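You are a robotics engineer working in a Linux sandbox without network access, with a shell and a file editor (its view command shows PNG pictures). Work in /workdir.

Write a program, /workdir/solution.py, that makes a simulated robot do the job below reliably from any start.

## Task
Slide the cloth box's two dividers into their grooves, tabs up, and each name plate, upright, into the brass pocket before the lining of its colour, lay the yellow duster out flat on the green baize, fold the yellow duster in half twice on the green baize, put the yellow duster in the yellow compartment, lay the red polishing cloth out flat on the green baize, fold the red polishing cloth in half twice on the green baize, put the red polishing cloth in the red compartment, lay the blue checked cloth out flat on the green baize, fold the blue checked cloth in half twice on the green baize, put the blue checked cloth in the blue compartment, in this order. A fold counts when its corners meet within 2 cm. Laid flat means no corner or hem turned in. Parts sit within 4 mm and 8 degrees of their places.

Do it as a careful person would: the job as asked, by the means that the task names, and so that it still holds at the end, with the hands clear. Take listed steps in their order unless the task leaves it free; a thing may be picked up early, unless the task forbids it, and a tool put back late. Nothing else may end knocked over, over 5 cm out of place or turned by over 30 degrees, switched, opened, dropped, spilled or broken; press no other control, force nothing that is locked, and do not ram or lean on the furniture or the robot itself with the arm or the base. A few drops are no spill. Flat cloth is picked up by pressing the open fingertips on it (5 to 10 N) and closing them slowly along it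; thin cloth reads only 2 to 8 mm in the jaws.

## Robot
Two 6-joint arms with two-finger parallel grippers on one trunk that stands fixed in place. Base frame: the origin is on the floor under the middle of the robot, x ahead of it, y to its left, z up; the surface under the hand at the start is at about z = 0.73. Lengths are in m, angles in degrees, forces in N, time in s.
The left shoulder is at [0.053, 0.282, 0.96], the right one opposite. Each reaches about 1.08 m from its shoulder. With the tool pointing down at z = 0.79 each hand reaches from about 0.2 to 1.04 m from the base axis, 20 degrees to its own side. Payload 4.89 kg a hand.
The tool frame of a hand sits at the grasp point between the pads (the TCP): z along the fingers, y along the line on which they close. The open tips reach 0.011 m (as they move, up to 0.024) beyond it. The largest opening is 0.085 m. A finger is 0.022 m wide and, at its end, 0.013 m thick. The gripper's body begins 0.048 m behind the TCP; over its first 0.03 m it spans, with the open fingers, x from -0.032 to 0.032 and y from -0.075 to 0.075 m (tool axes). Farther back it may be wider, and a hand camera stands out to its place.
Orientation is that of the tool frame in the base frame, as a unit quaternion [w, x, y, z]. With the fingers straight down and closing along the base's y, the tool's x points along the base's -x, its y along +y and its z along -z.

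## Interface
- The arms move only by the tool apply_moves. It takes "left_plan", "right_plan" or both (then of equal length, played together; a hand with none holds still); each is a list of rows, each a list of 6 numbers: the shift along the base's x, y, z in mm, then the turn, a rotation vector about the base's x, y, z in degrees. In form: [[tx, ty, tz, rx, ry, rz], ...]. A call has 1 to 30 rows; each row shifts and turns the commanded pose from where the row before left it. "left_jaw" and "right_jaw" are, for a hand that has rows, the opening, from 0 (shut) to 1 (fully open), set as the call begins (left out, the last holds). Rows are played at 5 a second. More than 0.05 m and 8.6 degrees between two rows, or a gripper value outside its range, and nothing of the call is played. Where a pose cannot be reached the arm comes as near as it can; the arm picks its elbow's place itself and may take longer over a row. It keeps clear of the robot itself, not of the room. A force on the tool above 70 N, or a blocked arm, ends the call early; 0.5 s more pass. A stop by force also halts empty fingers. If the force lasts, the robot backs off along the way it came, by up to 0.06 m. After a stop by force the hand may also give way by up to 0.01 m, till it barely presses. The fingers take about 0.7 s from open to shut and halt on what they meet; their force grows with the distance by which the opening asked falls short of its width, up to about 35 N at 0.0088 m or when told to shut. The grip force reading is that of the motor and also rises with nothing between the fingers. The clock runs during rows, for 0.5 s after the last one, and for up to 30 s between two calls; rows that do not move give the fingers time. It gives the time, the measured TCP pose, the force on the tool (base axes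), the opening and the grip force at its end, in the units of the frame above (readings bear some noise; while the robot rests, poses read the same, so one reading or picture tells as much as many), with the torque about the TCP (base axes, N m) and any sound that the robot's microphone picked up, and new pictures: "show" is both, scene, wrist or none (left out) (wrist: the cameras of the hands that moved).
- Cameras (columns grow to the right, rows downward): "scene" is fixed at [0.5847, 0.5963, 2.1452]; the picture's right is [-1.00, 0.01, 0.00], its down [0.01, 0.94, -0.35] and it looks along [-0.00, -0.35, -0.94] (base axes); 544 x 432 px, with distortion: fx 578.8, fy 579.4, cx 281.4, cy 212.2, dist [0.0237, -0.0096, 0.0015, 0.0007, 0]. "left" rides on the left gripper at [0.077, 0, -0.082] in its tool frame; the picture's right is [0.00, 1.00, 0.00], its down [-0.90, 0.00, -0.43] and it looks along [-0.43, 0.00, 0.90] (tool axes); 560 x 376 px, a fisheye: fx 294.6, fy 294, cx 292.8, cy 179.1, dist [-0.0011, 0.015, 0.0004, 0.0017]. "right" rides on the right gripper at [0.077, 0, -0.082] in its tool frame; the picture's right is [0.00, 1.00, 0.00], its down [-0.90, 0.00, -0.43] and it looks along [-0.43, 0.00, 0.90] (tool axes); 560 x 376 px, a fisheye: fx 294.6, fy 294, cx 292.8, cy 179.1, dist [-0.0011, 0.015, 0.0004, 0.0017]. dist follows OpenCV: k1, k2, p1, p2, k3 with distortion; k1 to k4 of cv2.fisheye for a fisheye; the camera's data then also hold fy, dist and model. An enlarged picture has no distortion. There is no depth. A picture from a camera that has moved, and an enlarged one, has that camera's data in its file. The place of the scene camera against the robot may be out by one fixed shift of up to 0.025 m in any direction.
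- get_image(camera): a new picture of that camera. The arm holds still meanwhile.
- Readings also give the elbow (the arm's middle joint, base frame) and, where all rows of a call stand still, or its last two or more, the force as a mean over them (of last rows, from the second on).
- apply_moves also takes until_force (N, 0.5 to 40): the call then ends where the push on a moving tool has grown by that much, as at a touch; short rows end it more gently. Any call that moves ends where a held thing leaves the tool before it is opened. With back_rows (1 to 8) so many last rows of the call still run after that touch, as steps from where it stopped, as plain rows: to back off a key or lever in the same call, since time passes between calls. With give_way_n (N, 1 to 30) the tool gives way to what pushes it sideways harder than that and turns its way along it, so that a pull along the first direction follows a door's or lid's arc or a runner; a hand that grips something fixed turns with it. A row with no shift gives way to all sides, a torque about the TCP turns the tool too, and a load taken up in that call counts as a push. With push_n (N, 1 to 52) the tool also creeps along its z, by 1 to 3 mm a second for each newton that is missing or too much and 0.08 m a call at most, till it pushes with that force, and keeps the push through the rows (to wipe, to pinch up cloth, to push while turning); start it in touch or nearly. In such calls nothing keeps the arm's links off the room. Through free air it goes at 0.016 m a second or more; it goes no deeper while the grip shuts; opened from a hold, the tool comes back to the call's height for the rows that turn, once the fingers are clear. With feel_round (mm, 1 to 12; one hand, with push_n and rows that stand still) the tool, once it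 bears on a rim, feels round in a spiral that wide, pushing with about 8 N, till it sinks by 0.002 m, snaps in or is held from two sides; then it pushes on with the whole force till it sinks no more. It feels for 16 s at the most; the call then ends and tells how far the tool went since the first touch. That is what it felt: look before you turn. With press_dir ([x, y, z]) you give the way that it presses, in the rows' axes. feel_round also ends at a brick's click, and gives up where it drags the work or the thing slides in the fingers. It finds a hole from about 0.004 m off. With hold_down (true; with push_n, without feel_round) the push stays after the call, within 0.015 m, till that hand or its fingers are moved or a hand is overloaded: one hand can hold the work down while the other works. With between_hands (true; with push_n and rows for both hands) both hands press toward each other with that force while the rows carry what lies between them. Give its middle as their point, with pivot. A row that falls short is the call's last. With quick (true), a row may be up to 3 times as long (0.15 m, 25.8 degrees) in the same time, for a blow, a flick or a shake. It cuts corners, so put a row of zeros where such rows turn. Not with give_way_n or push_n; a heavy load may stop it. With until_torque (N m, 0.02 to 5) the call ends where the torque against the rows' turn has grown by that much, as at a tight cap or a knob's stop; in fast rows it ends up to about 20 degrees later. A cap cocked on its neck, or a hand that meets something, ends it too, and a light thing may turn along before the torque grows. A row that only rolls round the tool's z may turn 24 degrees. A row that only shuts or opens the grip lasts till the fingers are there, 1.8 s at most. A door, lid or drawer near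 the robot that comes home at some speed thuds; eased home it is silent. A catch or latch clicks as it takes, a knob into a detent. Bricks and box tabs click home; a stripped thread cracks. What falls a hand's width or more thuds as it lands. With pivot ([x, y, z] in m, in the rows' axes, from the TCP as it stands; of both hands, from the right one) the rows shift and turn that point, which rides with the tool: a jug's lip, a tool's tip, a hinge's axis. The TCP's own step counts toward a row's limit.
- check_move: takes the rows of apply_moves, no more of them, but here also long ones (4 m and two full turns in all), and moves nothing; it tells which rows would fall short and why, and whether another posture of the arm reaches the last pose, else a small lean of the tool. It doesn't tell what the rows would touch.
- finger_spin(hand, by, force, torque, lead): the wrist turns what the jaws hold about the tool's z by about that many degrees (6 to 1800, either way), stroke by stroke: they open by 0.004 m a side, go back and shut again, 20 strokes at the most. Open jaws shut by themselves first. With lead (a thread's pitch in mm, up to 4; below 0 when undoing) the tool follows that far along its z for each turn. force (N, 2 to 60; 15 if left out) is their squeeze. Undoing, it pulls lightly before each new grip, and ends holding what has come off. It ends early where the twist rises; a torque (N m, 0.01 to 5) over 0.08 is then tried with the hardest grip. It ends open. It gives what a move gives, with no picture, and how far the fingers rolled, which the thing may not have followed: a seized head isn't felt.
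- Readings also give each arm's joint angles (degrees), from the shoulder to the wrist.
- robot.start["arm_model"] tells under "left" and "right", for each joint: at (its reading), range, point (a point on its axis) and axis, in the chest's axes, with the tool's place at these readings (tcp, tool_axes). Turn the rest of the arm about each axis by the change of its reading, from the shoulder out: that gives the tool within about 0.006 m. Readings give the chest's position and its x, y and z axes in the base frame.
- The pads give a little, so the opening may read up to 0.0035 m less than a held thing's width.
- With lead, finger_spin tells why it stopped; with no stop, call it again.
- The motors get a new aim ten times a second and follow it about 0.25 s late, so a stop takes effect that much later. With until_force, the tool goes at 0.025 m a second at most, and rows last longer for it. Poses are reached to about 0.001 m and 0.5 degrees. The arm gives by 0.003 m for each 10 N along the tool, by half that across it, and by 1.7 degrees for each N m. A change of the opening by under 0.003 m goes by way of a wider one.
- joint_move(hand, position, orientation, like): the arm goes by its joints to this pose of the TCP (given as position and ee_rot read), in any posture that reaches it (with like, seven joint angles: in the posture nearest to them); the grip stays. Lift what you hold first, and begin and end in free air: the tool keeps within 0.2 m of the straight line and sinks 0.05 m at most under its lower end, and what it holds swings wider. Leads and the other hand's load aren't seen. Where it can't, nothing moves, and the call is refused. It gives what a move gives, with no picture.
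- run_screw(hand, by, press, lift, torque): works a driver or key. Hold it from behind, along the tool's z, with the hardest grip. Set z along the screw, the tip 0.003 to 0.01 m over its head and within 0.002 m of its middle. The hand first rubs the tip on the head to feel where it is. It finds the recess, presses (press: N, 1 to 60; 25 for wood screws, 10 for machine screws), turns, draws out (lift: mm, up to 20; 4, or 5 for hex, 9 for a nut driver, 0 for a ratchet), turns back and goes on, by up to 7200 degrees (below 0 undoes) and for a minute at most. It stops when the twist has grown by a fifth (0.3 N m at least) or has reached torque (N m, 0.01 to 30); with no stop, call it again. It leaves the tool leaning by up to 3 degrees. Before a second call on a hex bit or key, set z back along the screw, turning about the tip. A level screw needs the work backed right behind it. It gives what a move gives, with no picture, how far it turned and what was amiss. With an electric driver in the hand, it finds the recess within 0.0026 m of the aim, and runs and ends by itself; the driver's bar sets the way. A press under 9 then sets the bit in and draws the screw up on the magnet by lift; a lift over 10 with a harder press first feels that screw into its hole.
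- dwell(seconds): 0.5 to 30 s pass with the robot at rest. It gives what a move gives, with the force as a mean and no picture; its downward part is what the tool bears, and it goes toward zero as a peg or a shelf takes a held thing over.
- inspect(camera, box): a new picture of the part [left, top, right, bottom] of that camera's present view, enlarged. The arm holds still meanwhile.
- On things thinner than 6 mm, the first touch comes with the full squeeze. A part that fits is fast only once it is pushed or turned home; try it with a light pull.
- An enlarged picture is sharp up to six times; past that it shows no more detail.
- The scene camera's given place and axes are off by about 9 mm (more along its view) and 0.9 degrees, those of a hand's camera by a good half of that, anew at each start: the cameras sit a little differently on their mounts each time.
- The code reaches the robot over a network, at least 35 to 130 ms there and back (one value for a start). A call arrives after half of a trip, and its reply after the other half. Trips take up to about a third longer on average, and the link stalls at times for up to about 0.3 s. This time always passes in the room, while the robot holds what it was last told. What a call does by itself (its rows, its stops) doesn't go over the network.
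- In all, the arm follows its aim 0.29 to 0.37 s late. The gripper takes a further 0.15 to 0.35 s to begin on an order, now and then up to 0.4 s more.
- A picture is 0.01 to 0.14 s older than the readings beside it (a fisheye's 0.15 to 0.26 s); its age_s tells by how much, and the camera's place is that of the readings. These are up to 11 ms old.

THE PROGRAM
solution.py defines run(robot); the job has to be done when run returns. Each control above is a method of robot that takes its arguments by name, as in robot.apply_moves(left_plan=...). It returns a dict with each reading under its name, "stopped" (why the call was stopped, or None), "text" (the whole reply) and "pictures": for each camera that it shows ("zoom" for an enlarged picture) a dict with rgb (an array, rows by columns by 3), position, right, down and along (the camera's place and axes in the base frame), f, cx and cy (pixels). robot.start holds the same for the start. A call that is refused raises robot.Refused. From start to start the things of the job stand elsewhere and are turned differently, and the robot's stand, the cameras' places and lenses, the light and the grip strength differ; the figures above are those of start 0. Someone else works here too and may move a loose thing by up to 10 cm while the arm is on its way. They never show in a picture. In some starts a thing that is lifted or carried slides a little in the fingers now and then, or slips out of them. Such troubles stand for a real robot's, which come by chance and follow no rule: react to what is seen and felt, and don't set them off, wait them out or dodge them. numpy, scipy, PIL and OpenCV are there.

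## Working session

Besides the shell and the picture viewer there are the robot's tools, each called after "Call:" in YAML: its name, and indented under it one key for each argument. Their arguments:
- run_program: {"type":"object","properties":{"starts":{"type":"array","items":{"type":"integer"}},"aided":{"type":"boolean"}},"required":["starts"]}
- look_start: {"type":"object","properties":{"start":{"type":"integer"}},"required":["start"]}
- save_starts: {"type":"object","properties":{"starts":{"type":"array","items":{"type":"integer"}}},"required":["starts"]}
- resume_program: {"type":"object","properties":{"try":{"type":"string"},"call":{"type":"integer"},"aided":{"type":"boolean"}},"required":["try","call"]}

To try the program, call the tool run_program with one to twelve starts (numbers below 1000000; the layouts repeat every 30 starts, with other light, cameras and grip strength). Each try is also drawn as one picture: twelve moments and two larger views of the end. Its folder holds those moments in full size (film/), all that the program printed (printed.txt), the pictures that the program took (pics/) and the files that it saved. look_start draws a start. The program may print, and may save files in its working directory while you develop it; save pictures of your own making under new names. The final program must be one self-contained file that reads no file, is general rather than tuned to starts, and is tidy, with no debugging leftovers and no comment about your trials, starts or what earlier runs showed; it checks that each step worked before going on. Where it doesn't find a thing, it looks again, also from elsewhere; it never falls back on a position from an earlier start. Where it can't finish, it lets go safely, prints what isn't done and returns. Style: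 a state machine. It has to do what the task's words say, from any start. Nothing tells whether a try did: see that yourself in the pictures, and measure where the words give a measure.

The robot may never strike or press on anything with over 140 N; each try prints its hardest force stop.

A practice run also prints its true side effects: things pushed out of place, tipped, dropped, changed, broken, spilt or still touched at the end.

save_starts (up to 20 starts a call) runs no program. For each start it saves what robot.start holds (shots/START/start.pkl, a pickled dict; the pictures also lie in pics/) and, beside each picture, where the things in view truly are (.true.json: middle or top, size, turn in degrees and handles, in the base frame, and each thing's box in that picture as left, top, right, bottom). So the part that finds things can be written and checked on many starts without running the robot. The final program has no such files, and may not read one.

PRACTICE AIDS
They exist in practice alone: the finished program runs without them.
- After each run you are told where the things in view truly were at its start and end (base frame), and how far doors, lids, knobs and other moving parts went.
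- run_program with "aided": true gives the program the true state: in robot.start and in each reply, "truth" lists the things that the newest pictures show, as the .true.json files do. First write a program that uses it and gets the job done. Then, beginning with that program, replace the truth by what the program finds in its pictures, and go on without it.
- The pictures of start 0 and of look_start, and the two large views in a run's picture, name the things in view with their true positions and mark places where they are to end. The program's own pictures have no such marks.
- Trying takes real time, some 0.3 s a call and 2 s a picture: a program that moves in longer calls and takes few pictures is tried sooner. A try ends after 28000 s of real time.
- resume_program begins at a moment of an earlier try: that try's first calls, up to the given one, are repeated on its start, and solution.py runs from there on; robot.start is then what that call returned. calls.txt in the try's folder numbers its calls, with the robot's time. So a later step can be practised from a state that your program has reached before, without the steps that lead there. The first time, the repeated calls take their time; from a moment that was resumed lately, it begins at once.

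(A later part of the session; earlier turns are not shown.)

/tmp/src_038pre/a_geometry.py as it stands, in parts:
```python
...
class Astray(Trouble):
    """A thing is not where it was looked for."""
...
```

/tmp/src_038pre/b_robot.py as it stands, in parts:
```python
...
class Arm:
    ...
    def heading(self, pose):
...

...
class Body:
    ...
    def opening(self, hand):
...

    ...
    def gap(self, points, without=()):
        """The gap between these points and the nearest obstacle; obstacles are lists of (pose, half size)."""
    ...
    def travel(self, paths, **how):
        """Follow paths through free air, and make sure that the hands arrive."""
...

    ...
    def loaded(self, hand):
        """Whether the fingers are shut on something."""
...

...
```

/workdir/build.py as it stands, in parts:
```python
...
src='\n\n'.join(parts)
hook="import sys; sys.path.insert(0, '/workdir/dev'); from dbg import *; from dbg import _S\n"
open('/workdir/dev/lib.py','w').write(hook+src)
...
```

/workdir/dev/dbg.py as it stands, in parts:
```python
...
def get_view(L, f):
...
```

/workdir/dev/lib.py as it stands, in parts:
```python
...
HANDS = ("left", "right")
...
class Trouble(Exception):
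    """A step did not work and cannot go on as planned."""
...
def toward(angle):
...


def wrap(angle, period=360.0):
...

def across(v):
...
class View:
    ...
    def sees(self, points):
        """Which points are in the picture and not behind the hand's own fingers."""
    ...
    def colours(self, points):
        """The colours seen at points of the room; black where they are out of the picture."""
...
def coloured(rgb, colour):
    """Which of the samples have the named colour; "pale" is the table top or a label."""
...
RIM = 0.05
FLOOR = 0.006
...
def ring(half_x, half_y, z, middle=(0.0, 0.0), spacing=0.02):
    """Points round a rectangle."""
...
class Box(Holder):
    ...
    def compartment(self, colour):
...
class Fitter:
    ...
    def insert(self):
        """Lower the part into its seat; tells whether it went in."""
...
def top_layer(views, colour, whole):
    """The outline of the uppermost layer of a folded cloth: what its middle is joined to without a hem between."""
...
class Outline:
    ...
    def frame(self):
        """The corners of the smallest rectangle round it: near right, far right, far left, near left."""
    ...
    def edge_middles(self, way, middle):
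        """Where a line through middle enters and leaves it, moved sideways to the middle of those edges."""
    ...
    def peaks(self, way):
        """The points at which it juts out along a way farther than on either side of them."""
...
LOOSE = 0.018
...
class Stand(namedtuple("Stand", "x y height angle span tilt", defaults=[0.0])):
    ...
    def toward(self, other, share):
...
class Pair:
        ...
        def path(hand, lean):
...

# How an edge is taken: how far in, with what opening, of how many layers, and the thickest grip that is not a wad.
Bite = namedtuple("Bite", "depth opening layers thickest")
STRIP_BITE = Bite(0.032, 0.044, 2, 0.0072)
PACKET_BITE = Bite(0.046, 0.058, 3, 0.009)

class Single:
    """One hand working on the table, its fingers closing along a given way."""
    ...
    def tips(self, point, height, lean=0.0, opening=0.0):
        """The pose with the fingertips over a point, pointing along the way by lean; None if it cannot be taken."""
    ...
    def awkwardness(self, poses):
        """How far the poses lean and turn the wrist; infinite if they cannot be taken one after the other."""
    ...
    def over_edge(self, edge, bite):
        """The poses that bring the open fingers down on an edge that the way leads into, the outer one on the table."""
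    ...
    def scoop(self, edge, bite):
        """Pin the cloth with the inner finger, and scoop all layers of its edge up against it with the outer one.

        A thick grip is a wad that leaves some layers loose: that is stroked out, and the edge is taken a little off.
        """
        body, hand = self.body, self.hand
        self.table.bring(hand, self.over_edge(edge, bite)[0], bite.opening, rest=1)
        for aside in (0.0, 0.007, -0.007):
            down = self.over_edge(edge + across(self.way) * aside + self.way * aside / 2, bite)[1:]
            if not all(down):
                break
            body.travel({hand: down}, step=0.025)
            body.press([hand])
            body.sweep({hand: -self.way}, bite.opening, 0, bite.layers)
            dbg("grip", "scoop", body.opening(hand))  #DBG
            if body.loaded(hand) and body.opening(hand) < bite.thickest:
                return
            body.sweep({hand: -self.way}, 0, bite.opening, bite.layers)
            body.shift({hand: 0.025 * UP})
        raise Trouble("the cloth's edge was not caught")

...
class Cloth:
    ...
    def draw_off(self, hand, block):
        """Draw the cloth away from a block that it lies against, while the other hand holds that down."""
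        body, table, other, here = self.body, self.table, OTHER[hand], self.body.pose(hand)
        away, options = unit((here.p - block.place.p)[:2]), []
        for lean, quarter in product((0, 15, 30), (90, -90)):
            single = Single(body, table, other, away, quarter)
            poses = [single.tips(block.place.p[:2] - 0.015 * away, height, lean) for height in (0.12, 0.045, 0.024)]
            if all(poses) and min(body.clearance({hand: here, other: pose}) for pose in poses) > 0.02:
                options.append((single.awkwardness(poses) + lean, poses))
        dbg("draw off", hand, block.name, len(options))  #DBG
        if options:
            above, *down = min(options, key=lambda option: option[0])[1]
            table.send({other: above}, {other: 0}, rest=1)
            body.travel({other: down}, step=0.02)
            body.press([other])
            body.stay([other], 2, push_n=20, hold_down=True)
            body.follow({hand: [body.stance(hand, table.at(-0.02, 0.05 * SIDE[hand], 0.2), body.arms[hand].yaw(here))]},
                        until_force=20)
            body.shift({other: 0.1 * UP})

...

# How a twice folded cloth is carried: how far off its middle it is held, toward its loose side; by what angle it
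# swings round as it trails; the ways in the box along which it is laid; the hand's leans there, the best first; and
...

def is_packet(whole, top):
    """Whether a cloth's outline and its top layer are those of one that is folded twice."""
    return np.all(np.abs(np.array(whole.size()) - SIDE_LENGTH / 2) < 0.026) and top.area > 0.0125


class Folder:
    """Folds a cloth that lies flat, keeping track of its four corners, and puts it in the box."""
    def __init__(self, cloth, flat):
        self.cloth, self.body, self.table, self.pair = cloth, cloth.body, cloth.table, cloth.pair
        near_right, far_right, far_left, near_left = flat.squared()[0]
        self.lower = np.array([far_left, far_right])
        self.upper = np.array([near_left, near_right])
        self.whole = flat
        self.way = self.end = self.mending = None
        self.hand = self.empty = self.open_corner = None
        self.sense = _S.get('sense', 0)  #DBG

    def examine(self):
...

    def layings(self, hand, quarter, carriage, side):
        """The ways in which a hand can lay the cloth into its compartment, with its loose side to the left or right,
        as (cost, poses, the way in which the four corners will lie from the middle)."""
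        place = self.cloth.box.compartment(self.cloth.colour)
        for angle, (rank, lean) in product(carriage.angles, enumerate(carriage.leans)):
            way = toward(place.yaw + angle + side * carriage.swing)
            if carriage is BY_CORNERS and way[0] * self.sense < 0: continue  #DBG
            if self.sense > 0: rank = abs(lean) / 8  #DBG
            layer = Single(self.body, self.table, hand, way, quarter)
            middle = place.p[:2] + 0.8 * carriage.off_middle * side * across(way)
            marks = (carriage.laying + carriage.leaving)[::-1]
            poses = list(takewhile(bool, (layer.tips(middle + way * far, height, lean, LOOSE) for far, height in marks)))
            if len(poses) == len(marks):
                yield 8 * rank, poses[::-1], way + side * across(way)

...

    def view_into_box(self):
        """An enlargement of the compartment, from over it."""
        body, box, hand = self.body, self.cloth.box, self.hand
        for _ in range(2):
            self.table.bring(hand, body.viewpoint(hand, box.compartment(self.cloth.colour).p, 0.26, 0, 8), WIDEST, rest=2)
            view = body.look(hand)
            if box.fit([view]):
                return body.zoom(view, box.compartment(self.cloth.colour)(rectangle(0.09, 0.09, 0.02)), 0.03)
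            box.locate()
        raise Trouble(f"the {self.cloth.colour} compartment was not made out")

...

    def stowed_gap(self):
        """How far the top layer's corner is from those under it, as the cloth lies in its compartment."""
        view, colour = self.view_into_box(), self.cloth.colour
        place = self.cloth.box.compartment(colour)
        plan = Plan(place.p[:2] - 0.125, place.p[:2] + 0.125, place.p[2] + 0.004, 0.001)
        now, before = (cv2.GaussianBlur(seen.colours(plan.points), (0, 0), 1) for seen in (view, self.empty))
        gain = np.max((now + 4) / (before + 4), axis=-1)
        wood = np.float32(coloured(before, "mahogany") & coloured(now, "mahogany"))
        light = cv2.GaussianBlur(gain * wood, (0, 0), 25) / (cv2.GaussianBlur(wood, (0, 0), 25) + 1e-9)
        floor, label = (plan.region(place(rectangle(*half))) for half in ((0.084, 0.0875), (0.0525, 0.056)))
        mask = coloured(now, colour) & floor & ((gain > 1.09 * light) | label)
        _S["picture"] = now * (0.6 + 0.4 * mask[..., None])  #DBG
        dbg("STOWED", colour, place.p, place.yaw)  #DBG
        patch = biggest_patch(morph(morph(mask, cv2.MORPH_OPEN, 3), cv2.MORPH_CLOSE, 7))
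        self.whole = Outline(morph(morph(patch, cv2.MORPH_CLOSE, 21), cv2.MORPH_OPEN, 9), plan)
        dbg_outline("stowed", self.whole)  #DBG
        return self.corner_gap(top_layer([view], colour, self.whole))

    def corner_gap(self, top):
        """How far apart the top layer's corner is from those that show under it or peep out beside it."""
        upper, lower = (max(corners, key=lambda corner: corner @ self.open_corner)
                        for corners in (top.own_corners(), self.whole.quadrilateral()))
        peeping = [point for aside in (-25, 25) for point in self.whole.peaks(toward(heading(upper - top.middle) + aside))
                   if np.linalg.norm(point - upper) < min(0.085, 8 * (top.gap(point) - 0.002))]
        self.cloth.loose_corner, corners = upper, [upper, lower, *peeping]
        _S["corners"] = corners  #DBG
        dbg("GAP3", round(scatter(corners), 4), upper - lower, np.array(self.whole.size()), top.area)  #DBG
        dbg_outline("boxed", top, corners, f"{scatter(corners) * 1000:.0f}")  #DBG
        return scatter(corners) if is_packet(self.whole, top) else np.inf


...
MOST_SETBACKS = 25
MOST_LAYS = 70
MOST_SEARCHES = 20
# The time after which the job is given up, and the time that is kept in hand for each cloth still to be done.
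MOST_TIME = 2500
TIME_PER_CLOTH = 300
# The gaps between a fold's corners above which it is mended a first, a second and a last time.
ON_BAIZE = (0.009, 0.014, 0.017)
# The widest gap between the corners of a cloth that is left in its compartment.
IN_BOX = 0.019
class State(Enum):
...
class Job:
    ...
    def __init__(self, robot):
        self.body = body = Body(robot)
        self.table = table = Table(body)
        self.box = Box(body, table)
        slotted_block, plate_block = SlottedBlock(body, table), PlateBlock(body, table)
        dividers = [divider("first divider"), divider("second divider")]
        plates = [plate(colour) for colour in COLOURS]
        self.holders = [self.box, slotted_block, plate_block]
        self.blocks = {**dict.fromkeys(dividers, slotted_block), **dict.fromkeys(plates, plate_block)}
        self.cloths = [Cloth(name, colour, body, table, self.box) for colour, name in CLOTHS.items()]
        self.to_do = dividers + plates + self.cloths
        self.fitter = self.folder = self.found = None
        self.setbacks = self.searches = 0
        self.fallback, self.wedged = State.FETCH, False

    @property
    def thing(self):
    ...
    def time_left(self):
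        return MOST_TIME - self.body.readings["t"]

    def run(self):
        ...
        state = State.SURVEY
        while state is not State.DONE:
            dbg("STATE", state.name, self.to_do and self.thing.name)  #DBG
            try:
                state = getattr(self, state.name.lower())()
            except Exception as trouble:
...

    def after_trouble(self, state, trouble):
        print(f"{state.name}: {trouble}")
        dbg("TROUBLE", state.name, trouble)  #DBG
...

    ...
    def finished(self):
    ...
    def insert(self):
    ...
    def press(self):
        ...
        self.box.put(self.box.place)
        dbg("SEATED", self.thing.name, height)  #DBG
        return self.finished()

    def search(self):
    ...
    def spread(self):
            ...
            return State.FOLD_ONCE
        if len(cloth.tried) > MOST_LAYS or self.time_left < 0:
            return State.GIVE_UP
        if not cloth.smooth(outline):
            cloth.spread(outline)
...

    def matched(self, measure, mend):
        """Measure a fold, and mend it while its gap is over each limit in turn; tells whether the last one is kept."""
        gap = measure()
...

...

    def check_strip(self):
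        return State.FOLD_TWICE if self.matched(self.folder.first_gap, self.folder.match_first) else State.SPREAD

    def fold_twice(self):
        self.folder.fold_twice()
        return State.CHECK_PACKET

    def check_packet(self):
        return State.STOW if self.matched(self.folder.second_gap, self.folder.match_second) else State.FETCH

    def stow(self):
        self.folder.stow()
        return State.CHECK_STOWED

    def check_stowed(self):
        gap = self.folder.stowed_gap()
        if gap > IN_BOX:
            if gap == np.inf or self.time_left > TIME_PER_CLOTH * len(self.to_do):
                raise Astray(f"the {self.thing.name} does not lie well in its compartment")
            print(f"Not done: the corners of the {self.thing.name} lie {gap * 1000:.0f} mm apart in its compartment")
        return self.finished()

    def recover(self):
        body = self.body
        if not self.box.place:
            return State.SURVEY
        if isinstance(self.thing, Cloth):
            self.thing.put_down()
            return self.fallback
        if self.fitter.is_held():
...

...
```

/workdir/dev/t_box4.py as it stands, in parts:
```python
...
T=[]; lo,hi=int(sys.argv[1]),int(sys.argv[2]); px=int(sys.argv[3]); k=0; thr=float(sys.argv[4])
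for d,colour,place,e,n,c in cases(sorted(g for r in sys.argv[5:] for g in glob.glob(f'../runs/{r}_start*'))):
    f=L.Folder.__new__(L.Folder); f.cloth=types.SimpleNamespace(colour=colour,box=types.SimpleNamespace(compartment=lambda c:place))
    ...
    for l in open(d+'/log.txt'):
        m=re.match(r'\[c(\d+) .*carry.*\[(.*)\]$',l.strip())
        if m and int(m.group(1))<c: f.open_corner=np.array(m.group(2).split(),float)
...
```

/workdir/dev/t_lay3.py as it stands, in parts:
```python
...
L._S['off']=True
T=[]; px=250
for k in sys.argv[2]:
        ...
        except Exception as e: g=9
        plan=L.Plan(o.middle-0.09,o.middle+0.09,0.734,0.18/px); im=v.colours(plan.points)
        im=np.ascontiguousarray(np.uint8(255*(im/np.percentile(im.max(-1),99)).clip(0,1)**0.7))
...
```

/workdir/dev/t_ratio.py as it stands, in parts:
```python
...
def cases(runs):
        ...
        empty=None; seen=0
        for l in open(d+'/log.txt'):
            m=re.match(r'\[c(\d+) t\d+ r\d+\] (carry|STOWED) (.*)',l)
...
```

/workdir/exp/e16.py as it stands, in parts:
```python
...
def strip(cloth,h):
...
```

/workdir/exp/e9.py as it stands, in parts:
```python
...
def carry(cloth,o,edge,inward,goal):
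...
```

```bash
cd /workdir; cp -r src /tmp/src_038; cat > /tmp/p3.py <<'E'
import sys; sys.path.insert(0,'/workdir/dev'); from ed import *
cut('h_',"# How a twice folded cloth is carried","def is_packet",'''# A twice folded cloth is carried this far off its middle, toward its four corners, and so swings round as it trails.
OFF_MIDDLE, SWING = 0.024, 5
# The fingertips' way as they lift it (into it, up), as they lay it down and leave (from the compartment's middle, up).
LIFTING = ((0.02, 0.05), (0.07, 0.13), (0.08, 0.22))
LAYING = ((-0.06, 0.22), (-0.06, 0.135), (-0.082, 0.106), (-0.048, 0.08), (-0.006, 0.038), (0.006, 0.017), (0.023, 0.015))
LEAVING = ((0.043, 0.035), (0.03, 0.1), (-0.04, 0.14))

Carrying = namedtuple("Carrying", "cost taker point lifting laying leaving open_corner")


''')
cut('h_',"    def layings(self","    def view_into_box",'''    def layings(self, hand, quarter, side):
        """The ways in which a hand can lay the cloth into its compartment, with its corners to the left or the right,
        as (lean, poses, the way in which the corners will lie from the middle)."""
        place = self.cloth.box.compartment(self.cloth.colour)
        for lean in range(0, 41, 8):
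            way = toward(heading(place.r[:2, 1] * np.sign(place.r[0, 1])) + side * SWING)
            layer, middle = Single(self.body, self.table, hand, way, quarter), place.p[:2] + 0.8 * OFF_MIDDLE * side * across(way)
            poses = [layer.tips(middle + way * far, height, lean, LOOSE) for far, height in LAYING + LEAVING]
            if all(poses):
                yield lean, poses, way + side * across(way)

    def carrying(self):
        """The best way to take the folded cloth by the four hems opposite its last fold, and to put it in the box."""
        side = np.sign(across(self.way)[0])
        point = self.whole.edge_middles(self.way, self.whole.frame().mean(axis=0))[1] + OFF_MIDDLE * side * across(self.way)
        options = []
        for hand, quarter, flip in product(HANDS, (90, -90), (-1, 1)):
            taker = Single(self.body, self.table, hand, -self.way, quarter)
            up = [taker.tips(point + taker.way * (PACKET_BITE.depth + far), height) for far, height in LIFTING]
            taking = taker.over_edge(point, PACKET_BITE) + up
            for lean, down, corner in self.layings(hand, flip * quarter, -flip * side) if all(taking) else ():
                cost = taker.awkwardness(taking + down) + lean + 10 * flip
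                options.append(Carrying(cost, taker, point, up, down[:len(LAYING)], down[len(LAYING):], corner))
        best = min(options, key=lambda option: option.cost, default=None)
        if not best or best.cost == np.inf:
            raise Trouble(f"no hand can take the {self.cloth.name} to its compartment")
        dbg("carry", "T>", best.taker.hand, best.taker.quarter, round(best.cost), np.degrees(np.arcsin(best.laying[-1].r[:2, 2])).round(), best.open_corner)  #DBG
        return best

''')
sub('h_',"        self.sense = _S.get('sense', 0)  #DBG\n","")
sub('h_',"""        for lean in range(0, 41, 8):
            way = toward(heading(place.r[:2, 1] * np.sign(place.r[0, 1])) + side * SWING)
            layer, middle = Single(self.body, self.table, hand, way, quarter), place.p[:2] + 0.8 * OFF_MIDDLE * side * across(way)
""","""        way = toward(heading(place.r[:2, 1] * np.sign(place.r[0, 1])) + side * SWING)
        layer = Single(self.body, self.table, hand, way, quarter)
        middle = place.p[:2] + 0.8 * OFF_MIDDLE * side * across(way)
        for lean in range(0, 41, 8):
""")
sub('h_',"""    def stowed_gap(self):""",'''    def hangs_out(self, view):
        """Whether some of the cloth shows on the rim of its compartment."""
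        rim = self.cloth.box.compartment(self.cloth.colour)(ring(0.089, 0.093, RIM - FLOOR, spacing=0.004))
        now, before = (coloured(seen.colours(rim), self.cloth.colour) for seen in (view, self.empty))
        _S["rim"] = (np.sum(now & ~before & view.sees(rim)), np.sum(before), np.sum(view.sees(rim)), len(rim))  #DBG
        return np.sum(now & ~before & view.sees(rim)) > 8

    def stowed_gap(self):''')
sub('h_',"        return self.corner_gap(top_layer([view], colour, self.whole))","        gap = self.corner_gap(top_layer([view], colour, self.whole))\n        return np.inf if self.hangs_out(view) else gap")
sub('f_','''# How an edge is taken: how far in, with what opening, of how many layers, and the thickest grip that is not a wad.
Bite = namedtuple("Bite", "depth opening layers thickest")
STRIP_BITE = Bite(0.032, 0.044, 2, 0.0072)
PACKET_BITE = Bite(0.046, 0.058, 3, 0.009)''','''# How an edge is taken: how far in, with what opening, on how many layers, and between what widths the grip is good.
Bite = namedtuple("Bite", "depth opening layers thinnest thickest")
STRIP_BITE = Bite(0.032, 0.044, 2, 0.0006, 0.0072)
PACKET_BITE = Bite(0.046, 0.058, 3, 0.003, 0.009)''')
sub('f_',"if body.loaded(hand) and body.opening(hand) < bite.thickest:","if bite.thinnest < body.opening(hand) < bite.thickest:")
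sub('f_',"A thick grip is a wad that leaves some layers loose: that is stroked out, and the edge is taken a little off.","A thin grip or a thick wad leaves some layers loose: that is stroked out, and the edge is taken a little off.")
sub('g_',"body.travel({other: down}, step=0.02)","body.travel({other: down}, step=0.005, until_force=10)")
E
python3 /tmp/p3.py; python3 build.py; cd dev; cat > t_rim.py <<'E'
from t_ratio import *
import types
for d,colour,place,e,n,c in cases(sorted(g for r in sys.argv[1:] for g in glob.glob(f'../runs/{r}_start*'))):
    f=L.Folder.__new__(L.Folder); f.cloth=types.SimpleNamespace(colour=colour,box=types.SimpleNamespace(compartment=lambda c:place))
    f.empty=get_view(L,e); v=get_view(L,n); f.view_into_box=lambda:v; f.open_corner=np.array([-1,-1.])
    for l in open(d+'/log.txt'):
        m=re.match(r'\[c(\d+) .*carry.*\[(.*)\]$',l.strip())
        if m and int(m.group(1))<c: f.open_corner=np.array(m.group(2).split(),float)
    try: g=f.stowed_gap()
    except Exception as x: print(d,c,repr(x)); continue
    top=L.top_layer([v],colour,f.whole); up=L._S['corners'][0]; s=''; P=f.whole.points
    for a in (-25,25):
        for p in f.whole.peaks(L.toward(L.heading(up-top.middle)+a)):
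            if 0.018<np.linalg.norm(p-up)<0.085:
                i=np.argmin(np.linalg.norm(P-p,axis=1)); t=L.wrap(L.heading(P[(i+8)%len(P)]-p)-L.heading(p-P[i-8])); s+=f' (d{np.linalg.norm(p-up)*1000:.0f} o{top.gap(p)*1000:.0f} t{t:.0f})'
    print(f"{d.split('start')[1]}:{c} {colour[0]} g{g*1000:.0f} rim",*map(int,L._S['rim'][:3]),s)
E
python3 t_rim.py 038 037; python3 t_rim.py 036 | awk '{printf "%s%s/%s/%s ",$2,$3,$5,$6}'; grep -n "def ring" -A6 ../src/*.py | cut -d- -f3-; grep -n "def travel" -A14 ../src/b_robot.py
```

```text
0:446 y g10 rim 3 0 184  (d41 o3 t27)
12:350 b g5 rim 0 0 184 
2:217 y g1 rim 1 3 180 
24:258 b g4 rim 0 0 172 
24:449 y g29 rim 2 1 177  (d28 o18 t63) (d29 o19 t60)
78:487 y g7 rim 2 1 184  (d77 o2 t31)
0:275 y ginf rim 15 0 184  (d39 o20 t56) (d50 o40 t39) (d36 o20 t60) (d55 o49 t37)
0:570 y ginf rim 17 0 184 
17:308 r g2 rim 0 0 184  (d40 o6 t44)
17:511 b g1 rim 0 0 184 
19:332 r g31 rim 0 0 184  (d31 o23 t76)
19:478 r g7 rim 0 0 184 
21:392 r g16 rim 0 0 178 
26:253 r ginf rim 0 0 184  (d31 o15 t13) (d62 o2 t34)
26:583 r g3 rim 0 0 184 
3:236 r g10 rim 0 0 184 
4:283 b ginf rim 31 0 184  (d19 o16 t54) (d74 o4 t13)
4:455 b g1 rim 0 0 184 
65:198 b g31 rim 0 0 184  (d21 o8 t55)
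65:525 b g5 rim 0 0 184 
74:464 b g14 rim 0 0 184 
80:262 r ginf rim 22 0 184  (d51 o32 t64) (d32 o17 t60) (d48 o30 t93) (d31 o17 t63)
80:531 r g15 rim 0 0 179 
9:263 y ginf rim 18 21 184  (d31 o0 t13)
9:465 r ginf rim 37 0 184  (d70 o6 t41)
yg18/8/0 yg6/4/0 rg15/0/0 rg8/0/0 yginf/15/0 yginf/12/0 rg3/0/0 yginf/17/0 rg4/0/0 yg5/0/0 rg6/0/0 yginf/18/0 yginf/18/0 yginf/18/0 yginf/18/0 rg45/0/0 bg5/0/0 yg16/8/0 yginf/17/0 rg12/0/0 rg10/0/0 yginf/18/0 yginf/18/0 yginf/17/0 yginf/17/0 rg2/0/0 yginf/18/0 yginf/17/1 yginf/18/0 yginf/18/0 yginf/18/0 yginf/10/0 yg29/2/0 yg5/7/0 rg2/0/0 rg23/0/0 bg12/0/0 yginf/10/0 yginf/9/0 yg2/1/0 yginf/12/0 rg10/0/0 bg25/0/0 bg28/0/0 ../src/d_things.py:15:def ring(half_x, half_y, z, middle=(0.0, 0.0), spacing=0.02):
    """Points round a rectangle."""
    return np.vstack([np.linspace(a, b, int(np.linalg.norm(b - a) / spacing) + 1, endpoint=False)
                      for a, b in sides(rectangle(half_x, half_y, z, middle))])


def any_of(*colours):
220:    def travel(self, paths, **how):
221-        """Follow paths through free air, and make sure that the hands arrive."""
222-        done = self.follow(paths, **how)
223-        for hand, path in paths.items():
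224-            if not (done and self.is_at(hand, path[-1])):
225-                raise Trouble(f"the {hand} hand did not get where it was sent")
226-
227-    def hurry(self, paths, **how):
228-        """Travel well above the table, briskly if the hands are empty."""
229-        pace = {} if any(self.loaded(hand) for hand in paths) else {"step": 0.08, "swing": 17.0, "quick": True}
230-        self.travel(paths, **pace, **how)
231-
232-    def shift(self, shifts, step=0.045, jaws=None, **options):
233-        """Shift hands from their commanded places."""
234-        count = max(1, int(np.ceil(max(np.linalg.norm(s) for s in shifts.values()) / step)))
```

```bash
cd /workdir; cat > /tmp/p4.py <<'E'
import sys; sys.path.insert(0,'/workdir/dev'); from ed import *
cut('h_',"    def hangs_out","    def stowed_gap",'''    def hangs_out(self, view):
        """Whether some of the cloth shows on the rim of its compartment, where the wood was bare before."""
        rim = self.cloth.box.compartment(self.cloth.colour)(ring(0.089, 0.092, RIM - FLOOR, spacing=0.004))
        bare = coloured(self.empty.colours(rim), "mahogany")
        _S["rim"] = (np.sum(bare & coloured(view.colours(rim), self.cloth.colour)), np.sum(bare), np.sum(view.sees(rim)), len(rim))  #DBG
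        return np.sum(bare & coloured(view.colours(rim), self.cloth.colour)) > 6

''')
sub('h_',"if np.linalg.norm(point - upper) < min(0.085, 8 * (top.gap(point) - 0.002))]","if np.linalg.norm(point - upper) < 0.085 and top.gap(point) > 0.0045]")
sub('g_',"body.travel({other: down}, step=0.005, until_force=10)","body.travel({other: down}, step=0.006, until_force=15)")
E
python3 /tmp/p4.py; python3 build.py; cd dev; python3 t_rim.py 038 037 | awk '{printf "%s %s%s/%s/%s | ",$1,$2,$3,$5,$6}'; echo; python3 t_rim.py 036 | awk '{printf "%s%s/%s/%s ",$2,$3,$5,$6}'; echo; sed -i "s/^T+=\[T\[0\]\*0\]/print(G); T+=[T[0]*0]/; s/^T=\[\]; px=250/T=[]; G=[]; px=250/; s/        plan=L.Plan(o.middle-0.09/        G.append(b[0]+str(round(min(g,0.099)*1000))); plan=L.Plan(o.middle-0.09/" t_lay3.py; python3 t_lay3.py 037 TS; grep -n "def coloured" -B14 -A14 ../src/a_geometry.py | cut -d- -f2-
```

```text
0:446 yg10/0/140 | 12:350 bg5/0/145 | 2:217 yg1/0/105 | 24:258 bg4/0/145 | 24:449 yg29/0/98 | 78:487 yg7/0/105 | 0:275 yg56/0/94 | 0:570 yg5/0/85 | 17:308 rg40/0/140 | 17:511 bg1/0/138 | 19:332 rg31/0/139 | 19:478 rg7/0/140 | 21:392 rg16/0/140 | 26:253 rginf/0/140 | 26:583 rg3/0/140 | 3:236 rg10/0/140 | 4:283 bginf/32/140 | 4:455 bg1/0/140 | 65:198 bg31/0/130 | 65:525 bg3/0/139 | 74:464 bg14/0/133 | 80:262 rginf/25/94 | 80:531 rg15/0/134 | 9:263 yg16/0/68 | 9:465 rginf/34/139 | 
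yg18/0/82 yg6/0/88 rg15/0/127 rg8/0/127 yg56/0/96 yg10/0/96 rg3/0/139 yg10/0/96 rg4/0/140 yg5/0/92 rg4/0/139 yg29/0/80 yg47/0/78 yg4/0/77 yg3/0/81 rg45/0/140 bg5/0/138 yg16/0/87 yg3/0/93 rg12/0/140 rg10/0/140 yg34/0/87 yg19/0/84 yg22/0/85 yg51/0/87 rg2/0/140 yg30/0/87 yg25/0/84 yg25/0/86 yg11/0/93 yg38/0/94 yg21/0/93 yg29/0/96 yg5/0/96 rg2/0/140 rg13/0/140 bg12/0/138 yg20/0/96 yg69/0/95 yg43/0/87 yg9/0/86 rg9/0/140 bg25/0/140 bg28/0/140 
['T4', 'T99', 'T12', 'T2', 'T6', 'T1', 'T3', 'T21', 'T30', 'T7', 'T18', 'T23', 'S26', 'S14', 'S57', 'S72', 'S3', 'S18']
        cv2.fillPoly(mask, [np.round(self.pixel(polygon) * 16).astype(np.int32)], 1, shift=4)
        return mask > 0


def hue_saturation_value(rgb):
    hsv = cv2.cvtColor(np.ascontiguousarray(rgb, np.float32).reshape(-1, 1, 3) / 255, cv2.COLOR_RGB2HSV)
    return [hsv[..., k].reshape(rgb.shape[:-1]) for k in range(3)]


# Middle of the hue, its spread, and the least saturation.
HUES = {"green": (143, 38, 0.26), "yellow": (45, 12, 0.58), "red": (356, 11, 0.50),
        "blue": (221, 22, 0.22), "oak": (34, 10, 0.24), "mahogany": (14, 11, 0.22)}


264:def coloured(rgb, colour):
    """Which of the samples have the named colour; "pale" is the table top or a label."""
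    hue, saturation, value = hue_saturation_value(rgb)
    if colour == "pale":
        return (saturation < 0.33) & (value > 0.27)
    middle, spread, least = HUES[colour]
    return (np.abs(wrap(hue - middle)) < spread) & (saturation > least) & (value > 0.08)


def biggest_patch(mask):
    count, labels, stats, _ = cv2.connectedComponentsWithStats(mask.astype(np.uint8))
    if count < 2:
        return np.zeros(mask.shape, bool)
    return labels == 1 + np.argmax(stats[1:, cv2.CC_STAT_AREA])
```

```bash
cd /workdir; cat > /tmp/p5.py <<'E'
import sys; sys.path.insert(0,'/workdir/dev'); from ed import *
cut('h_',"        bare = coloured(self.empty","    def stowed_gap",'''        now, before = view.colours(rim), self.empty.colours(rim)
        covered = coloured(before, "mahogany") & ~coloured(now, "mahogany") & coloured(now, self.cloth.colour)
        _S["rim"] = (np.sum(covered), 0, 0)  #DBG
        return np.sum(covered) > 6

''')
cut('z_',"MOST_LAYS = 70","# The gaps between",'''MOST_SEARCHES = 20
MOST_STOWINGS = 6
# The real time after which the job is given up, and the share of it that is kept in hand for each cloth still to do.
MOST_TIME = 8600
SHARE_PER_CLOTH = 0.11
''')
sub('z_',"""        self.setbacks = self.searches = 0
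        self.fallback, self.wedged = State.FETCH, False
""","""        self.setbacks = self.searches = self.stowings = 0
        self.fallback, self.wedged = State.FETCH, False
        self.began = time.monotonic()
""")
sub('z_','''        return MOST_TIME - self.body.readings["t"]
''','''        return MOST_TIME - (time.monotonic() - self.began)

    def report(self, news):
        print(f"{self.body.readings['t']:.0f} s: {news}")
''')
sub('z_',"""        while state is not State.DONE:
""","""        while state is not State.DONE:
            if self.time_left < 0 and self.to_do and state not in (State.CHECK_STOWED, State.LEAVE):
                state = State.GIVE_UP
""")
sub('z_','''print(f"{state.name}: {trouble}")''','''self.report(f"{state.name}: {trouble}")''')
sub('z_',"""        self.setbacks = self.searches = 0
        return State.NEXT""","""        self.setbacks = self.searches = self.stowings = 0
        return State.NEXT""")
sub('z_',"""        if len(cloth.tried) > MOST_LAYS or self.time_left < 0:
            return State.GIVE_UP
""","")
sub('z_','''        """Measure a fold, and mend it while its gap is over each limit in turn; tells whether the last one is kept."""''','''        """Measure a fold, and mend it while its gap is over each limit in turn; tells whether the last one is kept."""''')
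cut('z_',"    def check_strip(self):","    def recover(self):",'''    def check_strip(self):
        return State.FOLD_TWICE if self.matched(self.folder.first_gap, self.folder.match_first) else State.SPREAD

    def fold_twice(self):
        self.folder.fold_twice()
        return State.CHECK_PACKET

    def check_packet(self):
        return State.STOW if self.matched(self.folder.second_gap, self.folder.match_second) else State.FETCH

    def stow(self):
        self.folder.stow()
        self.stowings += 1
        return State.CHECK_STOWED

    def check_stowed(self):
        """A cloth whose corners have come apart is taken out and done anew, unless time or tries have run out."""
        gap, name = self.folder.stowed_gap(), self.thing.name
        if gap == np.inf:
            raise Astray(f"the {name} does not lie folded in its compartment")
        if gap <= IN_BOX:
            self.report(f"the {name} lies in its compartment, its corners within {gap * 1000:.0f} mm")
        elif self.stowings < MOST_STOWINGS and self.time_left > MOST_TIME * SHARE_PER_CLOTH * len(self.to_do):
            raise Astray(f"the corners of the {name} have come {gap * 1000:.0f} mm apart")
        else:
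            print(f"Not done: the corners of the {name} lie {gap * 1000:.0f} mm apart in its compartment")
        return self.finished()

''')
sub('z_','''        dbg("SEATED", self.thing.name, height)  #DBG
''','''        dbg("SEATED", self.thing.name, height)  #DBG
        self.report(f"the {self.thing.name} is home")
''')
E
python3 /tmp/p5.py; sed -n 1,32p src/a_geometry.py
```

```text
from collections import namedtuple
from contextlib import suppress
from enum import Enum, auto
from functools import lru_cache
from itertools import combinations, product, takewhile
from math import atan2, cos, degrees, hypot, radians, sin

import cv2
import numpy as np
from scipy.ndimage import gaussian_filter1d
from scipy.optimize import least_squares
from scipy.signal import find_peaks
from scipy.spatial.transform import Rotation

HANDS = ("left", "right")
OTHER = {"left": "right", "right": "left"}
SIDE = {"left": 1.0, "right": -1.0}
UP = np.array([0.0, 0.0, 1.0])
GAMMA = 2.2


class Trouble(Exception):
    """A step did not work and cannot go on as planned."""


class Astray(Trouble):
    """A thing is not where it was looked for."""


# ---------------------------------------------------------------- geometry

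def unit(v):
```

```bash
cd /workdir; sed -n 20,160p src/b_robot.py | sed -n 24,118p; sed -n 194,219p src/b_robot.py; sed -n 276,312p src/b_robot.py
```

```text
    """Split tool axes into a lean (rotation vector, degrees) and a yaw before it."""
    axis = cross(-UP, r[:, 2])
    lean = unit(axis) * degrees(atan2(hypot(*axis), -r[2, 2]))
    return lean, heading(-(turn(-lean) @ r)[:, 0])


class Arm:
    """What one arm can reach, worked out from the robot's own model of it."""

    def __init__(self, model, chest):
        points = np.array(model["point"]) + chest
        pitch = np.array(model["axis"][1])
        tcp = np.array(model["tcp"]) + chest

        def in_plane(v):
            return np.linalg.norm(v - pitch * (v @ pitch))

        self.base = points[0]
        self.offset = (points[5] - points[0]) @ pitch
        self.upper, self.fore = in_plane(points[3] - points[1]), in_plane(points[4] - points[3])
        self.crank = in_plane(points[6] - points[5] - np.array(model["axis"][6])
                              * ((points[6] - points[5]) @ model["axis"][6]))
        self.hand_length = abs((tcp - points[5]) @ model["axis"][6])

    def wrist(self, pose):
        return pose.p - self.hand_length * pose.r[:, 2]

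    def heading(self, pose):
        out = (self.wrist(pose) - self.base)[:2]
        return heading(out) - degrees(np.arcsin(self.offset / max(hypot(*out), abs(self.offset))))

    def links(self, pose):
        """The axis of the arm's bending joints, that of the wrist's middle one, and the forearm's end."""
        pitch = at(across(toward(self.heading(pose))), 0)
        crank = unit(cross(pose.r[:, 2], pitch))
        return pitch, crank, self.wrist(pose) - self.crank * crank - self.offset * pitch

    def slack(self, pose):
        """Room left before a joint's end, in metres; below zero the pose is out of reach."""
        pitch, crank, end = self.links(pose)
        length = np.linalg.norm(end - self.base)
        roll = np.degrees(np.arccos(np.clip(-pose.r[:, 0] @ crank, -1, 1)))
        return min(self.upper + self.fore - 0.012 - length, length - 0.17, (168 - roll) / 500,
                   (0.9 - abs(pose.r[:, 2] @ pitch)) / 4)

    def balls(self, pose):
        """Balls (x, y, z, radius) that fill the hand and the forearm."""
        pitch, crank, end = self.links(pose)
        length = np.linalg.norm(end - self.base)
        along = (end - self.base) / length
        run = (length ** 2 + self.upper ** 2 - self.fore ** 2) / (2 * length)
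        elbow = self.base + run * along + np.sqrt(max(self.upper ** 2 - run ** 2, 0)) * cross(along, pitch)
        joints = [self.wrist(pose), end + self.offset * pitch, end, elbow]
        chain = CHAIN @ joints
        return np.vstack([np.column_stack([pose(HAND_BALLS[:, :3]), HAND_BALLS[:, 3]]),
                          np.column_stack([chain, np.full(len(chain), 0.055)])])

    def yaw(self, pose):
        """The tool's yaw, counted so that equal steps of it do not cross the wrist's stop."""
        ahead = self.heading(pose)
        return ahead + wrap(swing_and_twist(pose.r)[1] - ahead)

    def between(self, a, b, steps):
        """Poses from a to b, both included, in equal steps."""
        ends = [np.r_[pose.p, swing_and_twist(pose.r)[0], self.yaw(pose)] for pose in (a, b)]
        return [Pose(n[:3], turn(n[3:6]) @ pointing(n[6])) for n in np.linspace(*ends, steps + 1)]


class Body:
    """The robot: moves by poses, and takes pictures with corrected cameras."""

    def __init__(self, robot):
        self.robot = robot
        self.readings = robot.start
        chest = np.array(robot.start["chest position"])
        self.arms = {hand: Arm(robot.start["arm_model"][hand], chest) for hand in HANDS}
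        self.mounts = {camera: np.zeros(6) for camera in HANDS + ("scene",)}
        self.gains = {camera: np.ones(3) for camera in self.mounts}
        self.jaws = {hand: WIDEST for hand in HANDS}
        self.obstacles = {}
        self.wall = np.inf

    def pose(self, hand):
        w, x, y, z = self.readings[hand + "_ee_rot"]
        return Pose(self.readings[hand + "_position"], Rotation.from_quat([x, y, z, w]).as_matrix())

    def opening(self, hand):
        return self.readings[hand + "_opening"]

    def is_at(self, hand, pose, distance=0.015, angle=5.0):
        here = self.pose(hand)
        return np.linalg.norm(here.p - pose.p) < distance and np.linalg.norm(turn_between(here.r, pose.r)) < angle

    def force(self, hand):
        return np.array(self.readings.get(hand + "_mean force", self.readings[hand + "_contact_force"]))
    def rows_along(self, paths, step, swing):
        """Rows that lead each hand through its poses, the hands keeping step with each other."""
        rows = {hand: [] for hand in paths}
        last = {hand: self.pose(hand) for hand in paths}
        for goals in zip(*paths.values()):
            goals = dict(zip(paths, goals))
            count = 1
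            for hand, goal in goals.items():
                marks = self.arms[hand].between(last[hand], goal, 4)
                angle = 4.1 * max(np.linalg.norm(turn_between(a.r, b.r)) for a, b in zip(marks, marks[1:]))
                count = max(count, np.linalg.norm(goal.p - last[hand].p) / step, angle / swing)
            count = int(np.ceil(count))
            for hand, goal in goals.items():
                marks = self.arms[hand].between(last[hand], goal, count)
                rows[hand] += [np.r_[(b.p - a.p) * 1000, turn_between(a.r, b.r)] for a, b in zip(marks, marks[1:])]
            last = goals
        return rows

    def follow(self, paths, step=0.045, swing=8.0, jaws=None, rest=0, **options):
        """Lead hands through lists of poses; tells whether no stop came in between."""
        rows = self.rows_along(paths, step, swing)
        dbg_goal(self, paths)  #DBG
        for hand in rows:
            rows[hand] += [np.zeros(6)] * rest
        return self.play(rows, jaws, **options)

    def look(self, camera, box=None):
        if box is None:
            reply = self.robot.get_image(camera=camera)
            _S["truth"] = reply.get("truth"); note_truth(reply)  #DBG
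            picture = reply["pictures"][camera]
        else:
            picture = self.robot.inspect(camera=camera, box=[int(v) for v in box])["pictures"]["zoom"]
        grip = (self.pose(camera), self.opening(camera)) if camera in HANDS else None
        dbg_view(camera, picture, np.r_[self.mounts[camera], self.gains[camera]], grip)  #DBG
        return View(camera, picture, self.mounts[camera], self.gains[camera], grip)

    def zoom(self, view, points, margin=0.015):
        """An enlargement, from a camera that still has this view, of these points and a margin round them."""
        pixels = view.project(np.asarray(points)[:, None] + margin * np.vstack([np.eye(3), -np.eye(3)])).reshape(-1, 2)
        low = np.clip(pixels.min(0), 0, view.size - 20)
        return self.look(view.camera, [*low, *np.clip(pixels.max(0), low + 19, view.size - 1)])

    def viewpoint(self, hand, target, distance, yaw=0.0, off_axis=15.0, lean=0.0, azimuth=None):
        """A pose from which the hand's camera sees target, off_axis degrees from the fingers' way."""
        sight = turn([0, -off_axis, 0]) @ UP
        away = self.outward(hand, target)
        for more in range(0, 61, 3):
            r = pointing(yaw, lean, yaw if azimuth is None else azimuth)
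            r = turn(at(-across(toward(away)), 0) * more) @ r
            pose = Pose(np.asarray(target) - r @ (distance * sight + CAMERA), r)
            if self.reaches(hand, pose):
                return pose
        raise Trouble(f"the {hand} hand cannot get a view of that place")

    def stance(self, hand, point, yaw=0.0, lean=0.0, azimuth=0.0):
        """A pose with the TCP at point, leaned away from the shoulder no more than it takes."""
        away = at(-across(toward(self.outward(hand, point))), 0)
        for more in range(0, 76, 3):
            pose = Pose(point, turn(away * more) @ pointing(yaw, lean, azimuth))
            if self.reaches(hand, pose):
                return pose
        raise Trouble(f"the {hand} hand cannot reach that place")
```

```bash
cd /workdir; ls; wc -l src/*.py; sed -n 1,60p src/a_geometry.py; cat build.py
```

```text
build.py
dev
exp
mo.py
mont.py
pics
runs
sh.sh
shots
solution.py
src
start0
tab.py
v
   417 src/a_geometry.py
   312 src/b_robot.py
   239 src/c_table.py
   465 src/d_things.py
   333 src/dd_stray.py
   167 src/e_outline.py
   289 src/f_pair.py
   319 src/g_cloth.py
   218 src/h_fold.py
   293 src/z_job.py
  3052 total
from collections import namedtuple
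from contextlib import suppress
from enum import Enum, auto
from functools import lru_cache
from itertools import combinations, product, takewhile
from math import atan2, cos, degrees, hypot, radians, sin

import cv2
import numpy as np
from scipy.ndimage import gaussian_filter1d
from scipy.optimize import least_squares
from scipy.signal import find_peaks
from scipy.spatial.transform import Rotation

HANDS = ("left", "right")
OTHER = {"left": "right", "right": "left"}
SIDE = {"left": 1.0, "right": -1.0}
UP = np.array([0.0, 0.0, 1.0])
GAMMA = 2.2


class Trouble(Exception):
    """A step did not work and cannot go on as planned."""


class Astray(Trouble):
    """A thing is not where it was looked for."""


# ---------------------------------------------------------------- geometry

def unit(v):
    return np.asarray(v, float) / max(hypot(*v), 1e-12)


def cross(a, b):
    return np.array([a[1] * b[2] - a[2] * b[1], a[2] * b[0] - a[0] * b[2], a[0] * b[1] - a[1] * b[0]])


def at(xy, z):
    return np.array([xy[0], xy[1], z], float)


def heading(v):
    return degrees(atan2(v[1], v[0]))


def toward(angle):
    return np.array([cos(radians(angle)), sin(radians(angle))])


def wrap(angle, period=360.0):
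    return (angle + period / 2) % period - period / 2


def across(v):
    return np.array([-v[1], v[0]])


def turn(vector):
#!/usr/bin/env python3
"""build.py [experiment.py ...] : development build;  build.py final : the clean file"""
import sys,glob,re
args=sys.argv[1:]
parts=[open(f).read().rstrip('\n')+'\n' for f in sorted(glob.glob('/workdir/src/*.py'))]
src='\n\n'.join(parts)
hook="import sys; sys.path.insert(0, '/workdir/dev'); from dbg import *; from dbg import _S\n"
open('/workdir/dev/lib.py','w').write(hook+src)
if args==['final']:
    src=''.join(l for l in src.splitlines(True) if not l.rstrip().endswith('#DBG'))
    assert 'dbg' not in src.lower()
else:
    src=hook+src+''.join('\n\n'+open(a).read() for a in (['/workdir/exp/common.py']+args if args else []))
open('/workdir/solution.py','w').write(src)
compile(src,'solution.py','exec')
```

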